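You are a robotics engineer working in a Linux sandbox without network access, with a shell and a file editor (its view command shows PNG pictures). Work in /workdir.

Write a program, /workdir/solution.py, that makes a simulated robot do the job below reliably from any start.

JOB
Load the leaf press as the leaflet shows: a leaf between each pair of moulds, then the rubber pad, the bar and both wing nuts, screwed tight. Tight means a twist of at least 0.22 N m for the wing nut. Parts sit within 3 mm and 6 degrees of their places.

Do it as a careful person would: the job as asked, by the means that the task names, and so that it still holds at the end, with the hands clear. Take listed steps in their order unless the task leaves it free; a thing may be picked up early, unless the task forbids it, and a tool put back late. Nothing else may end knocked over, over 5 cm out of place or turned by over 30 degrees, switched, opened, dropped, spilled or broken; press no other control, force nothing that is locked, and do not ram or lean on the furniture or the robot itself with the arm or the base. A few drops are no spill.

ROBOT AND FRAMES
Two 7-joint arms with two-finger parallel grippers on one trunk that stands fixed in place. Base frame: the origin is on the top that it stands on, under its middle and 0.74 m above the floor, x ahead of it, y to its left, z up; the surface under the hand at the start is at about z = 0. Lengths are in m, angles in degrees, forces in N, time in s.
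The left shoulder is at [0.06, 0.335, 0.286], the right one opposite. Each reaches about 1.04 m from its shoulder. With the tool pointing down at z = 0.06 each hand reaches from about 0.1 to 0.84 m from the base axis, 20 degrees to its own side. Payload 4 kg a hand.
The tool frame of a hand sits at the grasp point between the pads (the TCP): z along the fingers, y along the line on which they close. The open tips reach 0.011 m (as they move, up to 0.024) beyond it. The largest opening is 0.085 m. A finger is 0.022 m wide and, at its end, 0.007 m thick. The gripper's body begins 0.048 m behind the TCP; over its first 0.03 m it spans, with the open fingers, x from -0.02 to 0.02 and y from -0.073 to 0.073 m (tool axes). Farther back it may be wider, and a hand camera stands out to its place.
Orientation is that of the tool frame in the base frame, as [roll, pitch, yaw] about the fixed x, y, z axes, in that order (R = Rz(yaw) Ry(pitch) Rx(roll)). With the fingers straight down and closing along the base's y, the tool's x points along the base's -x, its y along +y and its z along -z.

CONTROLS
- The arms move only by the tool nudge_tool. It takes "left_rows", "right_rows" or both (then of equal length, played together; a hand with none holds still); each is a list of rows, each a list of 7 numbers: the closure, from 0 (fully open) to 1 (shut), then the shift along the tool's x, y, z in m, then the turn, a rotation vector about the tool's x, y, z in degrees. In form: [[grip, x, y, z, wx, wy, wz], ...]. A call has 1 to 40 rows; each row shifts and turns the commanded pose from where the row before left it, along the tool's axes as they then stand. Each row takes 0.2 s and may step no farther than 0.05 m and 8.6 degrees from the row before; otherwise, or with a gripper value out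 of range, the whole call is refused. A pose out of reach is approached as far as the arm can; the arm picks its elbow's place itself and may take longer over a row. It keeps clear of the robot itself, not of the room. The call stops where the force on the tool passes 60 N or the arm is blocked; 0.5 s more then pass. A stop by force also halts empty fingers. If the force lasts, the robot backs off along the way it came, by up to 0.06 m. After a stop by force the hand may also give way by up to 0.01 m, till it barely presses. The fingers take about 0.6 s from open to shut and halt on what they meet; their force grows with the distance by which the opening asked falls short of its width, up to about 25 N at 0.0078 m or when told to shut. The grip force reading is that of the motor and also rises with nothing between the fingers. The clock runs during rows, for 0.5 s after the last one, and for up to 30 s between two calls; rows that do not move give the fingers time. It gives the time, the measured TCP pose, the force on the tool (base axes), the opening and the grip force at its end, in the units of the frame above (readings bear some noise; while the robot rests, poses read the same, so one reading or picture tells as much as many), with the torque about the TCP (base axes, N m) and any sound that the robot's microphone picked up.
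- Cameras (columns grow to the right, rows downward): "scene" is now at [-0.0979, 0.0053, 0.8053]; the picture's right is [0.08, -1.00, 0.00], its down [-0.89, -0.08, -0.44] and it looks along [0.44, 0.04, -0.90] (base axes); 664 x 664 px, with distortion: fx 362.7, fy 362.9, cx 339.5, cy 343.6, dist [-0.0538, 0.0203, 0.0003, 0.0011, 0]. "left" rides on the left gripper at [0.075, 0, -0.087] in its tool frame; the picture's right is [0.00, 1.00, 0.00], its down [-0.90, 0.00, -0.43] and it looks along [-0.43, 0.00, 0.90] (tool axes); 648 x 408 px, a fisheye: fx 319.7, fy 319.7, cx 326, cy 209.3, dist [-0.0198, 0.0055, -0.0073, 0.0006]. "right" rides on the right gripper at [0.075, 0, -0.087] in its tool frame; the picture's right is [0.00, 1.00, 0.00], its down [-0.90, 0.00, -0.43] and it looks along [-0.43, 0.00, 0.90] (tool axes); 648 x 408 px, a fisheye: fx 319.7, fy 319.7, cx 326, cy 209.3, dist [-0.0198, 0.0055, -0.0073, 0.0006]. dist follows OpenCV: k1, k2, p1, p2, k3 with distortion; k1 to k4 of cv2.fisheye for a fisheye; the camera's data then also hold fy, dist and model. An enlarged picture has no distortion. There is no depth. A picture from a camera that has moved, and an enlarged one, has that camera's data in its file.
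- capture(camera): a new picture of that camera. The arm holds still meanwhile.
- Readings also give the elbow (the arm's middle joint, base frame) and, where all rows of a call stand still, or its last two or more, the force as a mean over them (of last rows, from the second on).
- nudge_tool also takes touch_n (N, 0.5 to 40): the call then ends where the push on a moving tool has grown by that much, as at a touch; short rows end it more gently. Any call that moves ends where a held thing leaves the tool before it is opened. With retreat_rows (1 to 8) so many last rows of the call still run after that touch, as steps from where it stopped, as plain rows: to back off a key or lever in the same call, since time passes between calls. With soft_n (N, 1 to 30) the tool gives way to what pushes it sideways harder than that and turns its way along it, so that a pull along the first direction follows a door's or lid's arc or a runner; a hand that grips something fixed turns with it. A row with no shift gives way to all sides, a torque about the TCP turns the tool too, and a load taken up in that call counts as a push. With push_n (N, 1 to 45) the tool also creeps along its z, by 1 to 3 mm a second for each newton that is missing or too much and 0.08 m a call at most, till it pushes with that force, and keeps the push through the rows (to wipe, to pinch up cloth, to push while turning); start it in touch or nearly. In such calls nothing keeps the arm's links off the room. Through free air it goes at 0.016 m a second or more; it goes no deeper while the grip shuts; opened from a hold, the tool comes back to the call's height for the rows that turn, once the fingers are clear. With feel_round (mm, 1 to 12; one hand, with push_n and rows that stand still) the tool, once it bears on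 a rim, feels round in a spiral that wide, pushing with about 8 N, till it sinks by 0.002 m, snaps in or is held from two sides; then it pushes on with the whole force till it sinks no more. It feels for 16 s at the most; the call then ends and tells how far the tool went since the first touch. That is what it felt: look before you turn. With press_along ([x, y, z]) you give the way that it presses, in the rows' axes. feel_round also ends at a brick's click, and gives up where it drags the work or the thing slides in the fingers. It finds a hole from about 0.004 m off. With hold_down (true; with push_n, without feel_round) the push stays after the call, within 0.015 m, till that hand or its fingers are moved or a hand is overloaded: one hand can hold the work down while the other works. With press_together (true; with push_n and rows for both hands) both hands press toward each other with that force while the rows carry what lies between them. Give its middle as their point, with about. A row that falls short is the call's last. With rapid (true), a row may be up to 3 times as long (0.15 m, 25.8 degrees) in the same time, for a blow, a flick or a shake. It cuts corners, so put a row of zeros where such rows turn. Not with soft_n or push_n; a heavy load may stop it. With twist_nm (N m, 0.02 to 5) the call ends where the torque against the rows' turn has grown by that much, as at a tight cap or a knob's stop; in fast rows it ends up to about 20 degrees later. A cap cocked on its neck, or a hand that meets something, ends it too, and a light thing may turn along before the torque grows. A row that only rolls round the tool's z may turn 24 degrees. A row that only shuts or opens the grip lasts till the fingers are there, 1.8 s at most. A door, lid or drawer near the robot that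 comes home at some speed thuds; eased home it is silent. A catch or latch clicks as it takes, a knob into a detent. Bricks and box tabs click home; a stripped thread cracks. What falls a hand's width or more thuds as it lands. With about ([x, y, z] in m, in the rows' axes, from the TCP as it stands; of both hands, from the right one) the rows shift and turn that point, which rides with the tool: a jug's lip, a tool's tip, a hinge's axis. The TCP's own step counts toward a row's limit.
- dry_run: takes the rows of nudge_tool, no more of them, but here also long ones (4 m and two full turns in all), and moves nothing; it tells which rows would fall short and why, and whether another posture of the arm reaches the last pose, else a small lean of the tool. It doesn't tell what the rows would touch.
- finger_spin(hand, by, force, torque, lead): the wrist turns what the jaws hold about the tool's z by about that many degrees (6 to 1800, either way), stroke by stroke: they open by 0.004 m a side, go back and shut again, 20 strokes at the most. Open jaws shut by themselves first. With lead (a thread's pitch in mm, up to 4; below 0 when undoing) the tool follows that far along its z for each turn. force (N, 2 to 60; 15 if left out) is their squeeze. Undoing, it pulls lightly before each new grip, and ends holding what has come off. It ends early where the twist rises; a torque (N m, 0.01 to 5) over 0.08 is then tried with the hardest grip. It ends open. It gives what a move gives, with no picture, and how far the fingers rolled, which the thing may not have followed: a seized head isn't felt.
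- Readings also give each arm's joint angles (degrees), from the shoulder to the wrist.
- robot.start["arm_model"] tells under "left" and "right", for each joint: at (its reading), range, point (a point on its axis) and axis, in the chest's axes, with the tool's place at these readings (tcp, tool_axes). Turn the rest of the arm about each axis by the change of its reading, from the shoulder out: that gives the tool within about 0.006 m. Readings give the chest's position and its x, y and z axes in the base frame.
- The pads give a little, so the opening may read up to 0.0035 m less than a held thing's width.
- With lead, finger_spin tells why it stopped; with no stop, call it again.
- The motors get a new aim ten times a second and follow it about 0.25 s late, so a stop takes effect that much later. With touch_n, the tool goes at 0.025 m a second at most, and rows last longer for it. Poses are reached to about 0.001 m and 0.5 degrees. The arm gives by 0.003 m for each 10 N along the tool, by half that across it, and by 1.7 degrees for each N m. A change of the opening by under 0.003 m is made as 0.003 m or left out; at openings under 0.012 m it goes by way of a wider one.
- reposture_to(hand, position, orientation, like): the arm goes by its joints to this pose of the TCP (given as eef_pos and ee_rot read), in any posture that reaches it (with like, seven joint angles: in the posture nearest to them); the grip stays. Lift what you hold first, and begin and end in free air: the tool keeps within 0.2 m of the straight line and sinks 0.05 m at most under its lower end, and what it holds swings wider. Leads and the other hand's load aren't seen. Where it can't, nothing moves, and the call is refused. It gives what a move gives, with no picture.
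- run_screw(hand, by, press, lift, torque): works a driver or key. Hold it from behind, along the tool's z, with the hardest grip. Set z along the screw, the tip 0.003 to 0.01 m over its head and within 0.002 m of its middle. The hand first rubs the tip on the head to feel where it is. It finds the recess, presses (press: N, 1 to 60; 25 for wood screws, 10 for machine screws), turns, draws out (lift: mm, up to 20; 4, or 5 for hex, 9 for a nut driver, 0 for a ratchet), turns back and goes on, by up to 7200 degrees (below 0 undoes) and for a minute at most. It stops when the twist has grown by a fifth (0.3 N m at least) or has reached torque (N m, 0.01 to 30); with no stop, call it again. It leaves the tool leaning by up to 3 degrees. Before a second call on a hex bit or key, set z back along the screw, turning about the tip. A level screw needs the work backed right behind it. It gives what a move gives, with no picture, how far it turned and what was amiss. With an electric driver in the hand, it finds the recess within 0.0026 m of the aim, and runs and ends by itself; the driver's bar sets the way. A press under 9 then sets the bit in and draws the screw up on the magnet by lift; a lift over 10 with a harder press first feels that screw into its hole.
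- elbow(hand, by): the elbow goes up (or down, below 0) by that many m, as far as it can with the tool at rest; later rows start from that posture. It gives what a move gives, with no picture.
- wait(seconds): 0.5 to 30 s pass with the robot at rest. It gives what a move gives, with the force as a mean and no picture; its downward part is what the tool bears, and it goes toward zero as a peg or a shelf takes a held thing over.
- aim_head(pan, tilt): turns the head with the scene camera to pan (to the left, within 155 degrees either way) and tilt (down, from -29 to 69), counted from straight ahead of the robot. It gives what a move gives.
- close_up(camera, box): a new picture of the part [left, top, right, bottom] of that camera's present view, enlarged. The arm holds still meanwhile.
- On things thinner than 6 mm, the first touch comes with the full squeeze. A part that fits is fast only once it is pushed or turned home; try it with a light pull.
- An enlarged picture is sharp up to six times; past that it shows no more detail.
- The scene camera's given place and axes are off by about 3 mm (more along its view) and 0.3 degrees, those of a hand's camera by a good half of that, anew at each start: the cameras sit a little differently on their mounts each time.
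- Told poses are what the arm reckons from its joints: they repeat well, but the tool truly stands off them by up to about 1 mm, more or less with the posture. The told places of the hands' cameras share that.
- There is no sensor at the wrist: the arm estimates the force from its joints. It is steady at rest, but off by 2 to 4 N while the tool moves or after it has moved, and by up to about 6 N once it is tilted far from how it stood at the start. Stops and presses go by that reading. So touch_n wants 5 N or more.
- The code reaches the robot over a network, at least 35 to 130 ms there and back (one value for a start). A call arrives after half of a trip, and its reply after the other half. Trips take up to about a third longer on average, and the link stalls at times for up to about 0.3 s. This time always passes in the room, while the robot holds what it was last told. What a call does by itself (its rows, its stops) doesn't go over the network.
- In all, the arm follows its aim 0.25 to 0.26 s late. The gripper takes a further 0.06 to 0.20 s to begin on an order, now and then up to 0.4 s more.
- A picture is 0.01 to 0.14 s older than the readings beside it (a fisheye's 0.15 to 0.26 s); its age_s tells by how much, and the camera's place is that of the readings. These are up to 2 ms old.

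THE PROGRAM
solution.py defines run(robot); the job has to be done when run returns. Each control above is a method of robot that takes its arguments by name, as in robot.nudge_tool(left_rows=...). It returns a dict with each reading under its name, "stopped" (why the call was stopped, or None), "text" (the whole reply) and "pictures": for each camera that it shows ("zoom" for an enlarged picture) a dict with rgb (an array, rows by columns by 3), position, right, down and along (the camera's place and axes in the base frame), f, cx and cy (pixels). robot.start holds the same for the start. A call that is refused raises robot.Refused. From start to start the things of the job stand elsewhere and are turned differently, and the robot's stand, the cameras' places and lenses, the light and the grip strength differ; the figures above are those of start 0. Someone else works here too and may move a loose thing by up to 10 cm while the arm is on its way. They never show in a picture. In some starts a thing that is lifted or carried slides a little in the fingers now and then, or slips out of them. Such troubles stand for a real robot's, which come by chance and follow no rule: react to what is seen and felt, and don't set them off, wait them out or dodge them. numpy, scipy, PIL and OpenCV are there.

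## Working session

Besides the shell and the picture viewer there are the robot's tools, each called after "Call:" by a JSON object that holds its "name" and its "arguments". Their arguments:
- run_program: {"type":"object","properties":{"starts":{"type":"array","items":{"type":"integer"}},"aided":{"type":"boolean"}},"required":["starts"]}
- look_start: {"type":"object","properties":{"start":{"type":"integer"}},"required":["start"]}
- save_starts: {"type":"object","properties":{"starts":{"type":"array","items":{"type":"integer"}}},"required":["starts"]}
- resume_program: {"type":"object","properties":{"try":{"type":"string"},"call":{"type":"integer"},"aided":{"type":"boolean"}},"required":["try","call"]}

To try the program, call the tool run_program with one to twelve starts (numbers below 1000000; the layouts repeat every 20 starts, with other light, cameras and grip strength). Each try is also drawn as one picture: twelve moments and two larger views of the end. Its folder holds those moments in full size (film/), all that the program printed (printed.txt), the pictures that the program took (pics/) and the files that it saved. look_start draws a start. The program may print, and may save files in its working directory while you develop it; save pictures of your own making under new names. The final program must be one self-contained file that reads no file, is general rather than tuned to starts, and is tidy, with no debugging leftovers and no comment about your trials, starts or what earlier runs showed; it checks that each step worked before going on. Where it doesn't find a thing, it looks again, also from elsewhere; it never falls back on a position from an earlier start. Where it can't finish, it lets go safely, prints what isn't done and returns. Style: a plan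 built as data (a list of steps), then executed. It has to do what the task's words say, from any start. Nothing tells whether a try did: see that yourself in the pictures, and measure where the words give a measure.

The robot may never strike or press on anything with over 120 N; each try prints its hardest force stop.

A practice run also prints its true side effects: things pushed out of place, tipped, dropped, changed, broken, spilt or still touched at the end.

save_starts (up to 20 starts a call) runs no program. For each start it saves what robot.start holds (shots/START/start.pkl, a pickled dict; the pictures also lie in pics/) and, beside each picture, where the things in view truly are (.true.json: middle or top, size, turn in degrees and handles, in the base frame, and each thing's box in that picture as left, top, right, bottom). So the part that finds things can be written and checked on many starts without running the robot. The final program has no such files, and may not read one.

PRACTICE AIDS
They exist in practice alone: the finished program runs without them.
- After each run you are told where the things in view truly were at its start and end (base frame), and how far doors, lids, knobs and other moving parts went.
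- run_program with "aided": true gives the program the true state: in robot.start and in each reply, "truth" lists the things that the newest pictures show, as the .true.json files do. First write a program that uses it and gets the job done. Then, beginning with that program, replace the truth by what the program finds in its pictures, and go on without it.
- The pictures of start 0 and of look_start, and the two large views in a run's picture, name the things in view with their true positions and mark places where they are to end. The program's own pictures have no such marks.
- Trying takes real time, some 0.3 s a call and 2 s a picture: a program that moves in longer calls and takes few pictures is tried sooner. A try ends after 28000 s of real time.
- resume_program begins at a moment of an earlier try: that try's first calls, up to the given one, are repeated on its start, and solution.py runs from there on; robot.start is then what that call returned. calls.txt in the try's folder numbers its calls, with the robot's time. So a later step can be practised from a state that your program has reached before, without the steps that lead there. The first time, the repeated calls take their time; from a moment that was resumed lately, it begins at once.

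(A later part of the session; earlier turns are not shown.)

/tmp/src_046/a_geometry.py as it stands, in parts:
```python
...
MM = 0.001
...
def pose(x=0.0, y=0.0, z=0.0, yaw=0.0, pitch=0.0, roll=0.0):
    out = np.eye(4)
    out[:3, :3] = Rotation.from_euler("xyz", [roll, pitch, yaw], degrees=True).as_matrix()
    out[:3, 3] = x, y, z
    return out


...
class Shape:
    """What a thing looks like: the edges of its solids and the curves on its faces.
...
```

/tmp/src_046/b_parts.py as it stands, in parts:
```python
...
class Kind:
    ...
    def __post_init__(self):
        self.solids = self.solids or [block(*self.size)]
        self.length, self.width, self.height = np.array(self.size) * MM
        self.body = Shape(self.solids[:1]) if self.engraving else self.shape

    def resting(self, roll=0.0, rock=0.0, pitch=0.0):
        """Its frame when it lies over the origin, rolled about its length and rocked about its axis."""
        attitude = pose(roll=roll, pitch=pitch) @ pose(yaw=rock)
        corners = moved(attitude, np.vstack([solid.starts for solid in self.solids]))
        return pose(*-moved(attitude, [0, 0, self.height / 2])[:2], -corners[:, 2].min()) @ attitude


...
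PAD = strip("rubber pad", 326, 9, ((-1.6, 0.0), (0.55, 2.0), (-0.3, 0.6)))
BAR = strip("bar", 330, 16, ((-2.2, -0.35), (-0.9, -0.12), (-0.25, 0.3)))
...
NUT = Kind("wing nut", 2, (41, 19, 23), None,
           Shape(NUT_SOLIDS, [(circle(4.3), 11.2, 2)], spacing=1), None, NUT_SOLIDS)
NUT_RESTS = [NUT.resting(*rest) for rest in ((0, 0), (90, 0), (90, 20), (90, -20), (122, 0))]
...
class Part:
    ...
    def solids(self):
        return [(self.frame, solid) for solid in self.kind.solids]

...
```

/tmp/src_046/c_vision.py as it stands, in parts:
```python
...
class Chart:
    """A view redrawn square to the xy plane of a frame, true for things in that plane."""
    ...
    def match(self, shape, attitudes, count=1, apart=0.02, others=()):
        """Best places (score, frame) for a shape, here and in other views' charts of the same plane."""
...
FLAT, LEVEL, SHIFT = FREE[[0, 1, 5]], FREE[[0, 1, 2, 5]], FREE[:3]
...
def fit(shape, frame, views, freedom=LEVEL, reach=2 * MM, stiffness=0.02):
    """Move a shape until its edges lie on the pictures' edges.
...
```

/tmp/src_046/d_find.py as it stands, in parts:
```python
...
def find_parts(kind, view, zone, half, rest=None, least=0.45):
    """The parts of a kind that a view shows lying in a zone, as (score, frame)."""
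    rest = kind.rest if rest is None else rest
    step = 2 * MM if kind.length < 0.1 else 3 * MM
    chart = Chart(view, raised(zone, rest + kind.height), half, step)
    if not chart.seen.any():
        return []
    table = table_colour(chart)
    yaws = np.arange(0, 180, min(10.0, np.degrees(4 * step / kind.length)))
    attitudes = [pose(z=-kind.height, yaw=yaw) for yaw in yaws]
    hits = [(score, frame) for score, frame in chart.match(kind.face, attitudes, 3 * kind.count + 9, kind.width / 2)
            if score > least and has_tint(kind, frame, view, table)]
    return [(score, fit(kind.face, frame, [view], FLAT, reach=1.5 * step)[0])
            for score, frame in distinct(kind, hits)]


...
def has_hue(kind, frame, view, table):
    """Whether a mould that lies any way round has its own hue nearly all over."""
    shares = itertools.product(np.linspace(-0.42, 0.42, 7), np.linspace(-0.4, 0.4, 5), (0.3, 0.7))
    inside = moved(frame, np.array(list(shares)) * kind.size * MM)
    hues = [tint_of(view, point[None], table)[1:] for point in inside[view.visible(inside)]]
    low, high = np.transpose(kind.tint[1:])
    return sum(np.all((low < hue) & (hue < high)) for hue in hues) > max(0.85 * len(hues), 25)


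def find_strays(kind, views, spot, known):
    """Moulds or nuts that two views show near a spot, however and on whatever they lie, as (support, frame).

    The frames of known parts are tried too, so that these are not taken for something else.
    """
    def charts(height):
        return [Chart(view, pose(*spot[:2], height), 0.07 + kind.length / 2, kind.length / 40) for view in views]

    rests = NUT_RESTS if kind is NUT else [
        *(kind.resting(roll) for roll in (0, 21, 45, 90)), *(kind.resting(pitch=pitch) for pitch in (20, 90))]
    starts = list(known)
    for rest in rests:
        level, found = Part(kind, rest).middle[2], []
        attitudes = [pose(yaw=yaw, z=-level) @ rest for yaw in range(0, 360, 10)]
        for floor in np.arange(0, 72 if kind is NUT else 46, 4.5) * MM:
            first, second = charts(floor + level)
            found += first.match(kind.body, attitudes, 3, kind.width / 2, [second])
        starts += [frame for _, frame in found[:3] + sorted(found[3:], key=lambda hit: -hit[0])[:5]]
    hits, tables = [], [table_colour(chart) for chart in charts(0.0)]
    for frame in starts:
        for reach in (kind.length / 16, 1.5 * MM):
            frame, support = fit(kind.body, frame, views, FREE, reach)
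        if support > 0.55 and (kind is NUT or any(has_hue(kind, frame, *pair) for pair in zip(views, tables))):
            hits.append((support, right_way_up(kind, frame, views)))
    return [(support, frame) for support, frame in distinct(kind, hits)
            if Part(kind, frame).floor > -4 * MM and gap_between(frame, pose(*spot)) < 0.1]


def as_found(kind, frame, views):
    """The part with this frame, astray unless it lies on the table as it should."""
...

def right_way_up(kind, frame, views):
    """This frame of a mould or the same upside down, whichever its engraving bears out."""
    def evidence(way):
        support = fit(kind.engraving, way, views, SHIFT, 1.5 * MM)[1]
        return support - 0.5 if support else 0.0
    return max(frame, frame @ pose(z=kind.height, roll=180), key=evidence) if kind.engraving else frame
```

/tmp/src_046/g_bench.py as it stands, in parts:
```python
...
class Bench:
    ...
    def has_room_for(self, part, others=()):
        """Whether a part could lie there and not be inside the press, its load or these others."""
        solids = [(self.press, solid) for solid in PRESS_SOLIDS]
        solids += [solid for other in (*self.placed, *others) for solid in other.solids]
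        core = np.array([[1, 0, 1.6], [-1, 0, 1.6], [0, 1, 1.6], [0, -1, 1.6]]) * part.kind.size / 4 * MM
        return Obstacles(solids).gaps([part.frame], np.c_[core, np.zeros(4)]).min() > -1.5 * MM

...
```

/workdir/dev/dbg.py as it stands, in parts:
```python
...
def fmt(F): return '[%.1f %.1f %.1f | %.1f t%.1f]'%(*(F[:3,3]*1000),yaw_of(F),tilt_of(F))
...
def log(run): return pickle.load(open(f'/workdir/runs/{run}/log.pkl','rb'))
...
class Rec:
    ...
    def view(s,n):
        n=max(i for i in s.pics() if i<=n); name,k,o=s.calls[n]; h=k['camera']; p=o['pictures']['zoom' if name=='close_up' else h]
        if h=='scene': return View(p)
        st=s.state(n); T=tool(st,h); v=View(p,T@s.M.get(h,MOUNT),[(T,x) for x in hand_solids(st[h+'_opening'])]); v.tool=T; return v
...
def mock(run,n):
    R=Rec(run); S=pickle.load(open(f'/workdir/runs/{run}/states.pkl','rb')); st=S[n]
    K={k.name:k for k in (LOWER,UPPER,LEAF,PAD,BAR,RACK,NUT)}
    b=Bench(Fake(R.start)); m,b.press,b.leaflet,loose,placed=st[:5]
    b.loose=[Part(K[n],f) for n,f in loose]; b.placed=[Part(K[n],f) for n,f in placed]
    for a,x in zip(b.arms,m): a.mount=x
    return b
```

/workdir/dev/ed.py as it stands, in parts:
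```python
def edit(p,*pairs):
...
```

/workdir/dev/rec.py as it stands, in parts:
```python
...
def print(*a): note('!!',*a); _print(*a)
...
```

```bash
cd /workdir; python3 - <<'EOF'
exec(open('dev/ed.py').read())
edit('b_parts.py',
("        self.body = Shape(self.solids[:1]) if self.engraving else self.shape\n",
 "        self.long = self.length > 0.1\n        self.body = Shape(self.solids[:1]) if self.engraving or self.long else self.shape\n"))
edit('d_find.py',
("    step = 2 * MM if kind.length < 0.1 else 3 * MM\n","    step = 3 * MM if kind.long else 2 * MM\n"),
('"""Whether a mould that lies any way round','"""Whether a part that lies any way round'),
('"""Moulds or nuts that two views show near a spot,','"""The parts of a kind that two views show near a spot,'),
("""    def charts(height):
        return [Chart(view, pose(*spot[:2], height), 0.07 + kind.length / 2, kind.length / 40) for view in views]

    rests = NUT_RESTS if kind is NUT else [
        *(kind.resting(roll) for roll in (0, 21, 45, 90)), *(kind.resting(pitch=pitch) for pitch in (20, 90))]
""","""    def charts(height):
        return [Chart(view, pose(*spot[:2], height), 0.07 + kind.length / 2, step) for view in views]

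    step, turn, pitches = (3 * MM, 2, [7]) if kind.long else (kind.length / 40, 10, [20, 90])
    rests = NUT_RESTS if kind is NUT else [
        *(kind.resting(roll) for roll in (0, 21, 45, 90)), *(kind.resting(pitch=pitch) for pitch in pitches)]
"""),
("for yaw in range(0, 360, 10)]\n        for floor in np.arange(0, 72 if kind is NUT else 46, 4.5) * MM:",
 "for yaw in range(0, 360, turn)]\n        for floor in np.arange(0, 72 if kind is NUT else 55, 9 if kind.long else 4.5) * MM:"),
("for reach in (kind.length / 16, 1.5 * MM):","for reach in (2.5 * step, 1.5 * MM):"),
(('def right_way_up(','    return max(frame, frame @ pose(z=kind.height, roll=180), key=evidence) if kind.engraving else frame'),
'''def right_way_up(kind, frame, views):
    """This frame or the same upside down, whichever a mould's engraving bears out; a strip has no top."""
    def evidence(way):
        if not kind.engraving:
            return way[2, 2]
        support = fit(kind.engraving, way, views, SHIFT, 1.5 * MM)[1]
        return support - 0.5 if support else 0.0
'''),
("    return max(frame, frame @ pose(z=kind.height, roll=180), key=evidence) if kind.engraving else frame",
 "    return frame if kind is NUT else max(frame, frame @ pose(z=kind.height, roll=180), key=evidence)"))
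EOF
sed -n '/^def right_way_up/,$p' dev/src/d_find.py
cat > dev/t_strip.py <<'EOF'
exec(open('/workdir/dev/dbg.py').read())
import re
from multiprocessing import Pool
def note(*a): pass
cases=[]
for f in sorted(glob.glob('/workdir/runs/04[789]_*/log.txt')+glob.glob('/workdir/runs/05[01]_*/log.txt')):
    for l in open(f):
        m=re.match(r'\s*\d+ views (rubber pad|bar) (\d+) (\d+) \[(\S+) (\S+) .*?\] (\[\(.*)',l)
        if m: cases.append((f.split('/')[-2],m.group(1),int(m.group(2)),int(m.group(3)),float(m.group(4)),float(m.group(5)),eval(m.group(6))))
def one(c):
    run,name,a,b,x,y,tr=c; kind=PAD if name!='bar' else BAR; R=Rec(run); R.M=Rec('043_start83').M
    R.start={**Rec('043_start83').start,**R.start}
    views=[R.view(a),R.view(b)]; bench=mock('043_start83',321); t0=time.time()
    hits=find_strays(kind,views,np.array([x,y,20])*MM,[]); out=[]
    for s,F in hits:
        p=as_found(kind,F,views); out.append('%.2f mid %s %s room %s astray %s'%(s,(p.middle*1000).round(),fmt(p.frame)[-13:],bench.has_room_for(p),p.astray))
    return run,name,tr[kind is BAR],out,'%.0fs'%(time.time()-t0)
with Pool(2) as P:
    for r in P.imap(one,cases): print(*r)
EOF
python3 dev/t_strip.py
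```

```text
def right_way_up(kind, frame, views):
    """This frame or the same upside down, whichever a mould's engraving bears out; a strip has no top."""
    def evidence(way):
        if not kind.engraving:
            return way[2, 2]
        support = fit(kind.engraving, way, views, SHIFT, 1.5 * MM)[1]
        return support - 0.5 if support else 0.0
    return frame if kind is NUT else max(frame, frame @ pose(z=kind.height, roll=180), key=evidence)
047_start83 rubber pad ([0.237, -0.081, 0.005], -79.0, 0) ['0.97 mid [237. -82.   4.] | 100.2 t0.0] room True astray False'] 77s
048_start83 rubber pad ([0.305, -0.068, 0.047], -93.0, 0) ['0.90 mid [304. -69.  47.]  | 86.6 t0.6] room True astray True'] 78s
048_start83 bar ([0.407, -0.097, 0.02], -92.0, 90) ['0.80 mid [407. -98.  20.]  -92.5 t90.0] room True astray True'] 79s
049_start83 rubber pad ([0.269, -0.061, 0.012], -90.0, 155) ['0.95 mid [269. -63.  13.] | 89.5 t25.3] room True astray True'] 78s
049_start83 bar ([0.438, -0.098, 0.011], -90.0, 179) ['0.85 mid [ 438. -119.   11.]  | 89.0 t1.3] room True astray True'] 73s
050_start83 rubber pad ([0.182, -0.057, 0.005], -100.0, 0) ['0.95 mid [190. -59.  18.] | 80.0 t25.3] room True astray True'] 71s
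050_start83 bar ([0.373, -0.088, 0.05], -90.0, 0) ['0.93 mid [372. -88.  51.]  | 90.1 t0.6] room True astray True'] 69s
051_start83 rubber pad ([0.258, -0.059, 0.005], -90.0, 0) ['0.92 mid [258. -58.   4.]  | 89.9 t0.0] room True astray False'] 69s
051_start83 bar ([0.482, -0.095, 0.011], -86.0, 4) [] 62s
```

```bash
cd /workdir; wc -l dev/src/*; diff -r /tmp/src_046 dev/src
```

```text
  163 dev/src/a_geometry.py
  194 dev/src/b_parts.py
  201 dev/src/c_vision.py
  193 dev/src/d_find.py
  209 dev/src/e_arm.py
  174 dev/src/f_planner.py
  236 dev/src/g_bench.py
  296 dev/src/h_handling.py
  345 dev/src/i_steps.py
   65 dev/src/j_plan.py
 2076 total
diff -r /tmp/src_046/b_parts.py dev/src/b_parts.py
43c43,44
<         self.body = Shape(self.solids[:1]) if self.engraving else self.shape
---
>         self.long = self.length > 0.1
>         self.body = Shape(self.solids[:1]) if self.engraving or self.long else self.shape
diff -r /tmp/src_046/d_find.py dev/src/d_find.py
24c24
<     step = 2 * MM if kind.length < 0.1 else 3 * MM
---
>     step = 3 * MM if kind.long else 2 * MM
133c133
<     """Whether a mould that lies any way round has its own hue nearly all over."""
---
>     """Whether a part that lies any way round has its own hue nearly all over."""
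142c142
<     """Moulds or nuts that two views show near a spot, however and on whatever they lie, as (support, frame).
---
>     """The parts of a kind that two views show near a spot, however and on whatever they lie, as (support, frame).
147c147
<         return [Chart(view, pose(*spot[:2], height), 0.07 + kind.length / 2, kind.length / 40) for view in views]
---
>         return [Chart(view, pose(*spot[:2], height), 0.07 + kind.length / 2, step) for view in views]
148a149
>     step, turn, pitches = (3 * MM, 2, [7]) if kind.long else (kind.length / 40, 10, [20, 90])
150c151
<         *(kind.resting(roll) for roll in (0, 21, 45, 90)), *(kind.resting(pitch=pitch) for pitch in (20, 90))]
---
>         *(kind.resting(roll) for roll in (0, 21, 45, 90)), *(kind.resting(pitch=pitch) for pitch in pitches)]
154,155c155,156
<         attitudes = [pose(yaw=yaw, z=-level) @ rest for yaw in range(0, 360, 10)]
<         for floor in np.arange(0, 72 if kind is NUT else 46, 4.5) * MM:
---
>         attitudes = [pose(yaw=yaw, z=-level) @ rest for yaw in range(0, 360, turn)]
>         for floor in np.arange(0, 72 if kind is NUT else 55, 9 if kind.long else 4.5) * MM:
161c162
<         for reach in (kind.length / 16, 1.5 * MM):
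---
>         for reach in (2.5 * step, 1.5 * MM):
186c187
<     """This frame of a mould or the same upside down, whichever its engraving bears out."""
---
>     """This frame or the same upside down, whichever a mould's engraving bears out; a strip has no top."""
187a189,190
>         if not kind.engraving:
>             return way[2, 2]
190c193
<     return max(frame, frame @ pose(z=kind.height, roll=180), key=evidence) if kind.engraving else frame
---
>     return frame if kind is NUT else max(frame, frame @ pose(z=kind.height, roll=180), key=evidence)
```

```bash
cd /workdir; cat dev/src/g_bench.py dev/src/h_handling.py
```

```text
# ---------------------------------------------------------------- knowing the bench

NEAREST = 0.14  # closer to the robot than this, the cameras see mostly the robot itself


class Bench:
    """The robot at its bench: what lies where, and how to move and look round it."""

    def __init__(self, robot):
        self.link = Link(robot)
        self.arms = [Arm(self.link, side) for side in ("left", "right")]
        self.press = self.leaflet = self.hold = self.lost = None
        self.loose, self.placed, self.misses = [], [], []
        self.scene_error = np.zeros(3)

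    def parts(self, kind):
        return [part for part in self.loose if part.kind is kind]

    def missing(self, kind):
        return kind.count - sum(part.kind is kind for part in self.placed)

    def record(self, kind, frame):
        self.placed.append(Part(kind, frame))
        return self.placed[-1]

    def placed_at(self, kind, frame):
        return min((part for part in self.placed if part.kind is kind),
                   key=lambda part: gap_between(part.frame, frame))

    def things(self, but=None):
        """All solids that stand on the table."""
        fixed = [(self.press, solid) for solid in PRESS_SOLIDS + ROOM_SOLIDS] + [(self.leaflet, LEAFLET_SOLID)]
        return fixed + [solid for part in self.loose + self.placed if part is not but for solid in part.solids]

    def obstacles(self, but=None):
        return Obstacles(self.things(but) + [(np.eye(4), solid) for solid in (TABLE_TOP, *ROBOT_SOLIDS)])

    def has_room_for(self, part, others=()):
        """Whether a part could lie there and not be inside the press, its load or these others."""
        solids = [(self.press, solid) for solid in PRESS_SOLIDS]
        solids += [solid for other in (*self.placed, *others) for solid in other.solids]
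        core = np.array([[1, 0, 1.6], [-1, 0, 1.6], [0, 1, 1.6], [0, -1, 1.6]]) * part.kind.size / 4 * MM
        return Obstacles(solids).gaps([part.frame], np.c_[core, np.zeros(4)]).min() > -1.5 * MM

    def free_spots(self, part, count=2):
        """Clear places on the table, handy for the arms and near a part."""
        others, balls = Obstacles(self.things(but=part)), np.array([[0, 0, 0.003, part.kind.length / 2]])
        spots = [pose(x, side * y) for x in np.arange(0.3, 0.52, 0.03) for y in np.arange(0.18, 0.48, 0.03)
                 for side in (1, -1)]
        spots.sort(key=lambda spot: gap_between(spot, part.frame) + 2 * abs(spot[0, 3] - 0.38)
                   + 5 * max(0.0, 0.06 - others.gaps([spot], balls).min()))
        return spots[:count]

    def other(self, arm):
        return self.arms[arm is self.arms[0]]

    def held_by(self, arm):
        return self.hold is not None and self.hold.arm is arm

    # Moving

    def travel(self, arm, goal, alone=True):
        """Take a hand, with what it holds, to a pose in free air."""
        if alone:
            self.park(self.other(arm))
        if not self.follow_route(arm, goal) or (arm.contorted and not self.held_by(arm)):
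            note("  unwinding", arm.reading("joint angles"))
            arm.get_clear()
            if self.held_by(arm):
                self.hold.check()
            arm.reposture(arm.parking)
            if not self.follow_route(arm, goal):
                raise Trouble(f"the {arm.side} hand fell short")

    def follow_route(self, arm, goal):
        """Tells whether the hand got to its goal."""
        balls = hand_balls(round(max(arm.opening, WIDEST * (1 - arm.closure)), 3))
        if self.held_by(arm):
            balls = np.vstack([balls, part_balls(self.hold.kind, self.hold.frame)])
        if arm.move(*route(arm.reach, arm.tool, goal, self.obstacles(), balls)):
            note("  stopped:", self.link.readings["stopped"])
            raise Trouble(f"the {arm.side} hand was stopped on its way")
        arm.settle()
        return np.linalg.norm(arm.tool[:3, 3] - goal[:3, 3]) < 0.01

    def park(self, arm):
        if np.linalg.norm(arm.tool[:3, 3] - arm.parking[:3, 3]) > 0.02:
            self.travel(arm, arm.parking, alone=False)
            if abs(arm.reading("joint angles")[2]) > 10:
                arm.reposture(arm.parking)
        if arm.closure:
            arm.set_opening(WIDEST)
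            arm.settle()

    # Looking

    def look_at(self, point, distance, radius=None, unlike=None):
        """A view of a point from the hand that gets there most easily, if asked from another side."""
        obstacles = self.obstacles()
        options = [(arm, arm.viewpoint(point, distance, yaw, lean))
                   for arm in self.arms for lean in (10, -10) for yaw in range(0, 360, 30)]
        costs = [crossing(arm, point) + strain(arm, tool, obstacles, WIDEST) for arm, tool in options]
        if unlike:
            costs += 100 * np.array([gap_between(tool @ arm.mount, unlike.frame) < 0.6 * distance
                                     for arm, tool in options])
        if min(costs) == np.inf:
            raise Trouble("no hand can get there to look")
        arm, tool = options[np.argmin(costs)]
        arm.closure = 0.0
        self.travel(arm, tool)
        return arm.look(point, radius) if radius else arm.look()

    def look_over(self, part):
        return self.look_at(part.middle, 0.15 + part.kind.length / 2, 0.03 + part.kind.length / 2)

    def overview(self, box=None, hidden_by=()):
        """A view from the head, less the error that it showed for the press."""
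        picture = self.link.picture("scene", box)
        return View({**picture, "position": picture["position"] - self.scene_error}, hidden_by=hidden_by)

    def get_ready(self):
        """Calibrate the cameras, measure the press and find the parts."""
        for arm in self.arms:
            arm.reposture(arm.parking)
            if not arm.calibrate():
                arm.reposture(arm.parking @ pose(yaw=40))
                if not arm.calibrate():
                    raise Trouble(f"the {arm.side} camera does not make out the fingers")
        for pan, tilt in ((0, 62), (25, 55), (-25, 55)):
            self.link.call("aim_head", pan=pan, tilt=tilt)
            scene = self.overview()
            self.press = find_press(scene)
            self.leaflet = None if self.press is None else find_leaflet(scene, self.press)
            if self.leaflet is not None:
                break
        else:
            raise Trouble("the press and its leaflet are not to be seen")
        arm, views = self.arms[0], []
        for y in (0.095, -0.095):
            point = moved(self.press, [0, y, PLATE_TOP])
            self.travel(arm, arm.viewpoint(point, 0.21, 180 - 40 * np.sign(y)))
            views.append(arm.look(point, 0.085))
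        press = measure_press(self.press, views)
        if press is None:
            raise Trouble("the press could not be measured")
        self.scene_error += (self.press - press)[:3, 3]
        self.press = press
        self.survey()

    def survey(self):
        """Find all loose parts anew, with the arms out of the way."""
        for arm in self.arms:
            self.park(arm)
        scene = self.overview()
        leaflet = find_leaflet(scene, self.press)
        self.leaflet = self.leaflet if leaflet is None else leaflet
        screen = scene.hidden_by = [(self.leaflet, LEAFLET_SOLID)]

        def enlarge(point, radius):
            box = box_round(scene.picture, scene.project(point), radius / np.linalg.norm(point - scene.eye))
            return self.overview(box, screen)

        sides = [(arm, self.press @ pose(y=arm.outward * 0.28)) for arm in self.arms]
        zooms = [(enlarge(zone[:3, 3], 0.35), zone) for _, zone in sides]
        looks = [(arm.look(hidden_by=screen), zone) for arm, zone in sides]
        self.loose = []
        for kind in (LOWER, UPPER, LEAF, RACK, PAD, BAR):
            self.gather(kind, [(scene, self.press)] if kind in (PAD, BAR) else zooms + looks)
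        self.gather_nuts(zooms, enlarge)
        for kind in (LOWER, UPPER, LEAF, RACK, PAD, BAR, NUT): note("  " + kind.name, *[fmt(p.frame) for p in self.parts(kind)]) if self.missing(kind) else 0  #dbg

    def short_of(self, kind):
        return len(self.parts(kind)) < self.missing(kind)

    def credible(self, kind, hits, least):
        """The best of these (score, frame), leaving out where there is no room or a closer look found nothing."""
        hits = [(score - 0.15 * sum(miss.kind is kind and gap_between(miss.frame, frame) < 0.02
                                    for miss in self.misses), frame)
                for score, frame in hits if self.has_room_for(Part(kind, frame))]
        return [frame for score, frame in distinct(kind, hits) if score > least]

    def keep(self, kind, hits):
        """Add the likeliest of these (score, frame) to the loose parts, as far as any are missing."""
        known = [part for part in self.placed + self.loose if part.kind is kind]
        hits = [hit for hit in hits if all(gap_between(part.frame, hit[1]) > 0.03 for part in known)]
        self.loose += [Part(kind, frame) for frame in self.credible(kind, hits, 0.4)[:kind.count - len(known)]]

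    def gather(self, kind, sightings):
        if self.missing(kind):
            self.keep(kind, [hit for view, zone in sightings for hit in find_parts(kind, view, zone, (0.3, 0.34))])

    def gather_nuts(self, sightings, enlarge):
        known = self.things() + [(arm.tool, solid) for arm in self.arms for solid in hand_solids(arm.opening)]
        found = [(score, place) for view, zone in sightings for score, place in specks(view, zone, (0.3, 0.34), known)
                 if place[0] > NEAREST]
        for _, place in sorted(found, key=lambda speck: -speck[0])[:8]:
            if self.short_of(NUT):
                frame, support = find_nut(enlarge(place, 0.06), place)
                note("  speck", place / MM, fmt(frame), "%.2f" % support)
                self.keep(NUT, [(support, frame)] if support > 0.62 else [])

    def hunt(self, lost):
        """Look from two sides where a mould or a nut was lost, and farther out until none is missing."""
        kind = lost.kind
        for spot in around(pose(*lost.middle[:2], 0.02), 0.11):
            with suppress(Trouble):
                first = self.look_at(spot[:3, 3], 0.24, 0.12)
                views = first, self.look_at(spot[:3, 3], 0.24, 0.12, unlike=first)
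                known = [part.frame for part in self.placed + self.loose if part.kind is kind]
                others = [part for part in self.loose if part.kind is not kind]
                hits = [(support, frame) for support, frame in find_strays(kind, views, spot[:3, 3], known)
                        if self.has_room_for(Part(kind, frame), others)]
                for s, f in distinct(kind, hits): note("  hunted", fmt(f), "floor %.1f" % (Part(kind, f).floor / MM), "%.2f" % s)  #dbg
                for frame in self.credible(kind, hits, 0.62 if kind is NUT else 0.57):
                    same = [part for part in self.parts(kind) if gap_between(part.frame, frame) < 0.7 * kind.width]
                    if same or self.short_of(kind):
                        self.loose = [as_found(kind, frame, views)] + [part for part in self.loose if part not in same]
            if not self.short_of(kind):
                break

    def search(self, kind):
        """The loose parts of a kind; if none is known, the hands look round the table for one."""
        lookouts = [pose(x, side * y) for y in (0.2, 0.42, 0.0) for x in (0.22, 0.44) for side in (1, -1)][:-1]
        for zone in lookouts:
            if self.parts(kind):
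                break
            with suppress(Trouble):
                view = self.look_at(zone[:3, 3], 0.34)
                view.hidden_by.append((self.leaflet, LEAFLET_SOLID))
                if kind is NUT:
                    self.gather_nuts([(view, zone)], lambda point, radius: self.look_at(point, 0.2, radius))
                else:
                    self.gather(kind, [(view, zone)])
        if not self.parts(kind):
            raise Trouble(f"no {kind.name} is to be found")
        return self.parts(kind)
# ---------------------------------------------------------------- taking and putting down

SPREADS = (3 * MM, 7 * MM, 13 * MM)  # how far round its last known place a part is looked for
SEATED = 1.6 * MM  # a hand that stops higher than this over its goal has met something


@dataclass(eq=False)
class Hold:
    """A part in a hand. Its frame is in the tool's axes; `origin` is where it was taken from."""
    arm: Arm
    kind: Kind
    frame: np.ndarray
    grip: Grip
    origin: np.ndarray

    @property
    def part(self):
        return Part(self.kind, self.arm.tool @ self.frame)

    @property
    def firm(self):
        return self.arm.opening > 0.55 * self.grip.width and self.arm.reading("grip_force") > 8

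    @property
    def square(self):
        return self.firm and abs(self.arm.opening - self.grip.width) < 4.5 * MM

    @property
    def shape(self):
        """The rubber pad gives in the grip, all along its length."""
        if self.kind is PAD:
            return Shape([block(PAD.size[0], self.arm.opening / MM, PAD.size[2])], floor=PAD.size[2] - 1)
        return self.kind.shape

    def tool_for(self, place):
        return place @ inverse(self.frame)

    def check(self):
        if not self.square:
            note("  opening", self.arm.opening, self.arm.reading("grip_force"))
            raise Trouble(f"the {self.kind.name} is not held as it should be")

    def slides(self):
        """Where the part may have slid to in the fingers, the likeliest first."""
        pivot = self.arm.tool @ pose(z=tip_reach(self.grip.width) - 5 * MM)
        steps = np.array([0, 3, -3, 6, -6, 10, -10]) * MM
        slides = sorted(itertools.product(steps, repeat=3), key=np.linalg.norm)[:98]
        return [pivot @ pose(x=x, z=z, pitch=np.degrees(2 * dip / self.kind.length)) @ inverse(pivot) @ self.part.frame
                for x, z, dip in slides]

    def measure(self, view):
        """See how the part sits in the fingers now."""
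        self.check()
        swivel = np.vstack([LEVEL, [0, 0, 0, *self.arm.tool[:3, 1]]])
        frame, support = best_fit(self.shape, self.slides(), [view], swivel, 2.5 * MM)
        level, level_support = fit(self.shape, self.part.frame, [view], LEVEL, 2.5 * MM)
        note("  in hand", fmt(inverse(self.part.frame) @ frame), turn_between(self.part.frame, frame), "%.2f" % support, fmt(inverse(self.part.frame) @ level), "%.2f" % level_support)
        if support < 0.5:
            raise Trouble(f"the {self.kind.name} cannot be made out in the fingers")
        self.frame = inverse(self.arm.tool) @ (level if level_support > support - 0.03 else frame)


def choose(bench, parts, places):
    """The cheapest way to bring one of the parts to one of the places, or None."""
    transfers = [best_transfer(bench.arms, part, places, bench.obstacles(but=part)) for part in parts]
    return min(filter(None, transfers), key=lambda transfer: transfer.cost, default=None)


def sight(bench, part, view, spreads):
    """Correct a loose part's frame by a view from close by."""
    starts = around(part.frame, *spreads)
    if spreads:
        starts[:0] = [fit(part.shape, part.frame, [view], FLAT, reach * MM, 0.002)[0] for reach in (10, 20)]
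    frame, support = best_fit(part.shape, starts, [view], FLAT, 3 * MM)
    note("  sighted", fmt(inverse(part.frame) @ frame), "%.2f" % support)
    if support < 0.6:
        bench.misses.append(part)
        raise Trouble(f"the {part.kind.name} is no longer where it was")
    slid = by_holes(part.kind, frame, view) if spreads and part.kind in (PAD, BAR) else None
    part.frame = frame if slid is None else slid
    if spreads and not part.astray and right_way_up(part.kind, frame, [view]) is not frame:
        bench.lost = part
        raise Trouble(f"the {part.kind.name} lies upside down")


def inspect(bench, part):
    """Look at a loose part from close by, to see how it lies."""
    view = bench.look_over(part)
    if part.kind is NUT:
        part.frame = find_nut(view, part.middle, part.floor if part.astray else 0.0)[0]
    sight(bench, part, view, () if part.kind is NUT else SPREADS)
    return part


def take(bench, transfer):
    """Pick a part up, looking on the way that it is still there."""
    arm, part, grip = transfer.arm, transfer.part, transfer.grip
    note(" ", arm.side, "grip %.0f lean %.0f cost %.1f" % (grip.width / MM, tilt_of(transfer.pick @ DOWN), transfer.cost), fmt(part.frame))
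    small = part.kind.length < 0.1

    def look():
        return arm.look(part.middle, part.kind.length / 2 + 0.03) if small else arm.look()

    arm.closure = 1 - grip.opening / WIDEST
    bench.travel(arm, raised(transfer.pick, 0.06 if small else 0.12))
    sight(bench, part, look(), SPREADS)
    across = transfer.pick[:3, 1]
    arm.steer(pose(*0.025 * unit([0, 0, 1] - across[2] * across)) @ transfer.pick)
    arm.move(transfer.pick, pace=0.004, touch_n=8)
    if height_over(arm.tool, transfer.pick) > 2.5 * MM:
        raise Trouble(f"the fingers met something on the way to the {part.kind.name}")
    arm.settle()
    if not part.astray:
        sight(bench, part, look(), ())
    if gap_between(arm.tool, transfer.pick) > 3 * MM:
        raise Trouble(f"the {part.kind.name} has been moved")
    arm.set_opening(grip.width - 0.012)
    hold = bench.hold = Hold(arm, part.kind, inverse(arm.tool) @ part.frame, grip, part.frame)
    hold.frame[1, 3] = inverse(grip.tool)[1, 3]
    bench.loose.remove(part)
    hold.check()
    arm.rise(0.035)
    hold.check()
    return hold


def let_go(bench):
    hold, bench.hold = bench.hold, None
    hold.arm.set_opening(hold.arm.opening + hold.grip.leeway)
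    hold.arm.rise(0.06)


def put_down(bench, place):
    """Set the held part on the table, by touch."""
    hold = bench.hold
    goal = hold.tool_for(place)
    bench.travel(hold.arm, raised(goal, 0.035))
    hold.arm.steer(raised(goal, 0.02))
    hold.check()
    hold.arm.move(raised(goal, 0 if hold.kind is LEAF else -3 * MM), pace=2 * MM, touch_n=7)
    note("  put down", (hold.arm.tool - goal)[:3, 3] / MM)
    part = Part(hold.kind, place)
    let_go(bench)
    bench.loose.append(part)
    return part


def touch_down(bench, part, spots, opening, depth, leans=(0,)):
    """Set the finger tips down at the first of the spots on a part; they are to reach the others, too."""
    obstacles = bench.obstacles(but=part)
    arm, touch, cost = min(
        ((arm, touch, crossing(arm, part.middle) + abs(lean) / 20
          + sum(strain(arm, raised(spot @ touch, 4 * MM), obstacles, opening) for spot in spots))
         for arm in bench.arms for lean in leans for touch, _ in either_way(slanted(lean, opening, 0.0))),
        key=lambda option: option[2])
    if cost == np.inf:
        raise Trouble(f"no finger can get at the {part.kind.name}")
    arm.closure = 1 - opening / WIDEST
    bench.travel(arm, raised(spots[0] @ touch, 0.04))
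    arm.steer(raised(spots[0] @ touch, 7 * MM))
    arm.move(raised(spots[0] @ touch, -depth), pace=MM, touch_n=6)
    return arm


def stroke(bench, part, start, end, leans=(0,)):
    """Slide the shut finger tips over a part from one spot to another, with a light push."""
    arm = touch_down(bench, part, [start, end], 0.0, 4 * MM, leans)
    arm.press_down(5, arm.still(3) + arm.rows_through([end @ inverse(start) @ arm.tool], 1.5 * MM) + arm.still(2))
    for height in (0.005, 0.055):
        arm.rise(height)


def tip_onto_wings(bench, nut):
    """Press both wings of a rocked nut down, as a grip on uneven wings would roll it over."""
    spot = beyond_wings(nut, 28 * MM)
    arm = touch_down(bench, nut, [raised(spot, 14 * MM)], 25 * MM, 8.5 * MM)
    note("  tipped", fmt(arm.tool), arm.reading("ft_force"))
    arm.rise(0.04)
    return inspect(bench, nut)


def turned_every_way(spots, attitude, cost=0.0):
    return [(spot @ pose(yaw=yaw) @ attitude, cost) for spot in spots for yaw in range(0, 360, 30)]


def either_way(frame):
    return [(frame @ pose(yaw=flip), 0.0) for flip in (0, 180)]


def handier(bench, part, places):
    """A transfer that lays a part down where it can be taken to one of the places with ease."""
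    obstacles = bench.obstacles(but=part)
    attitude = pose(yaw=-yaw_of(part.frame)) @ pose(*-part.frame[:2, 3]) @ part.frame
    onward = [best_transfer(bench.arms, Part(part.kind, spot), places, obstacles)
              for spot, _ in turned_every_way(bench.free_spots(part, 1), attitude)]
    return choose(bench, [part], [(leg.part.frame, leg.cost) for leg in onward if leg and leg.cost < AWKWARD])


def fetch(bench, parts, places):
    """Pick up one of the parts; returns the hold and that of the places which suits the grip.

    If no grip serves well at both ends, a part is first laid down again more handily.
    """
    transfer = choose(bench, parts, places)
    if not transfer or transfer.cost > AWKWARD:
        shift = next(filter(None, (handier(bench, part, places) for part in parts)), None)
        if shift and (not transfer or shift.cost < transfer.cost):
            take(bench, shift)
            transfer = choose(bench, [inspect(bench, put_down(bench, shift.place))], places)
    if not transfer:
        raise Trouble(f"no {parts[0].kind.name} lies where it can be gripped")
    return take(bench, transfer), transfer.place


def present(bench, place, height):
    """Bring the held part over a place and measure it there; returns the view."""
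    hold = bench.hold
    bench.travel(hold.arm, raised(hold.tool_for(place), height))
    view = hold.arm.look(raised(place, 0.6 * height)[:3, 3], hold.kind.length / 2 + 0.04)
    hold.measure(view)
    view.hidden_by += hold.part.solids
    return view


def sink(arm, goal, force=10):
    """Go down toward a pose by touch."""
    arm.move(raised(goal, -3 * MM), pace=1.5 * MM, touch_n=force - 1)
    note("  lowered", bool(arm.link.readings["stopped"]), (arm.tool - goal)[:3, 3] / MM, arm.reading("ft_force"))


def feel_in(arm, goal, force=10):
    """Feel for the way in, unless the hand is down at the pose; tells whether it gets there."""
    if height_over(arm.tool, goal) > SEATED:
        arm.press_down(force, arm.still(2), feel_round=4)
        note("  felt", arm.link.readings["stopped"], (arm.tool - goal)[:3, 3] / MM, arm.reading("ft_force"))
    return height_over(arm.tool, goal) < SEATED + 0.6 * MM


def clear_hands(bench):
    """Put back what is still held, or right down if it is held badly, and park both hands."""
    hold = bench.hold
    if hold and not hold.square:
        if hold.firm:
            hold.arm.move(raised(hold.arm.tool, -hold.part.floor), pace=3 * MM, touch_n=6)
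        bench.lost, bench.hold = hold.part, None
    for arm in bench.arms:
        if not bench.held_by(arm):
            arm.set_opening(min(arm.opening + 4 * MM, WIDEST))
        arm.rise(max(0.16 - arm.tool[2, 3], 0.0))
    if bench.hold:
        put_down(bench, hold.origin)
    if bench.leaflet is not None:
        for arm in bench.arms:
            bench.park(arm)


def righting(bench, mould):
    """A transfer that lays a stray mould face up, or else so that further ones can; or None."""
    kind, obstacles, spots = mould.kind, bench.obstacles(but=mould), bench.free_spots(mould)
    places = turned_every_way(spots, np.eye(4))
    for roll in (90, 165 if kind is LOWER else 180):
        if transfer := choose(bench, [mould], places):
            return transfer
        onward = [best_transfer(bench.arms, Part(kind, spot, astray=True), places, obstacles)
                  for spot, _ in turned_every_way(spots, kind.resting(roll))]
        places = [(frame, leg.cost) for leg in onward if leg for frame, _ in either_way(leg.part.frame)]
    return choose(bench, [mould], places)


def retrieve(bench):
    """Find the part that was lost. A mould that lies astray is laid on the table, face up."""
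    kind = bench.lost.kind
    if abs(moved(inverse(bench.press), bench.lost.middle)[1]) < 0.19:
        for part in bench.placed:
            part.unchecked = True
    for _ in range(5):
        bench.hunt(bench.lost)
        strays = [part for part in bench.parts(kind) if part.astray]
        if kind is NUT or not strays:
            return
        transfer = righting(bench, strays[0])
        if not transfer:
            raise Trouble(f"the stray {kind.name} lies where it cannot be gripped")
        take(bench, transfer)
        bench.lost = put_down(bench, transfer.place)
        bench.lost.astray = bench.lost.fallen
    raise Trouble(f"the {kind.name} does not stay face up")


def recover(bench):
    """After trouble: free the hands, take stock anew and fetch back what was lost."""
    clear_hands(bench)
    if bench.leaflet is not None:
        bench.survey()
        if bench.lost and bench.lost.kind in (LOWER, UPPER, NUT) and bench.missing(bench.lost.kind):
            retrieve(bench)
```

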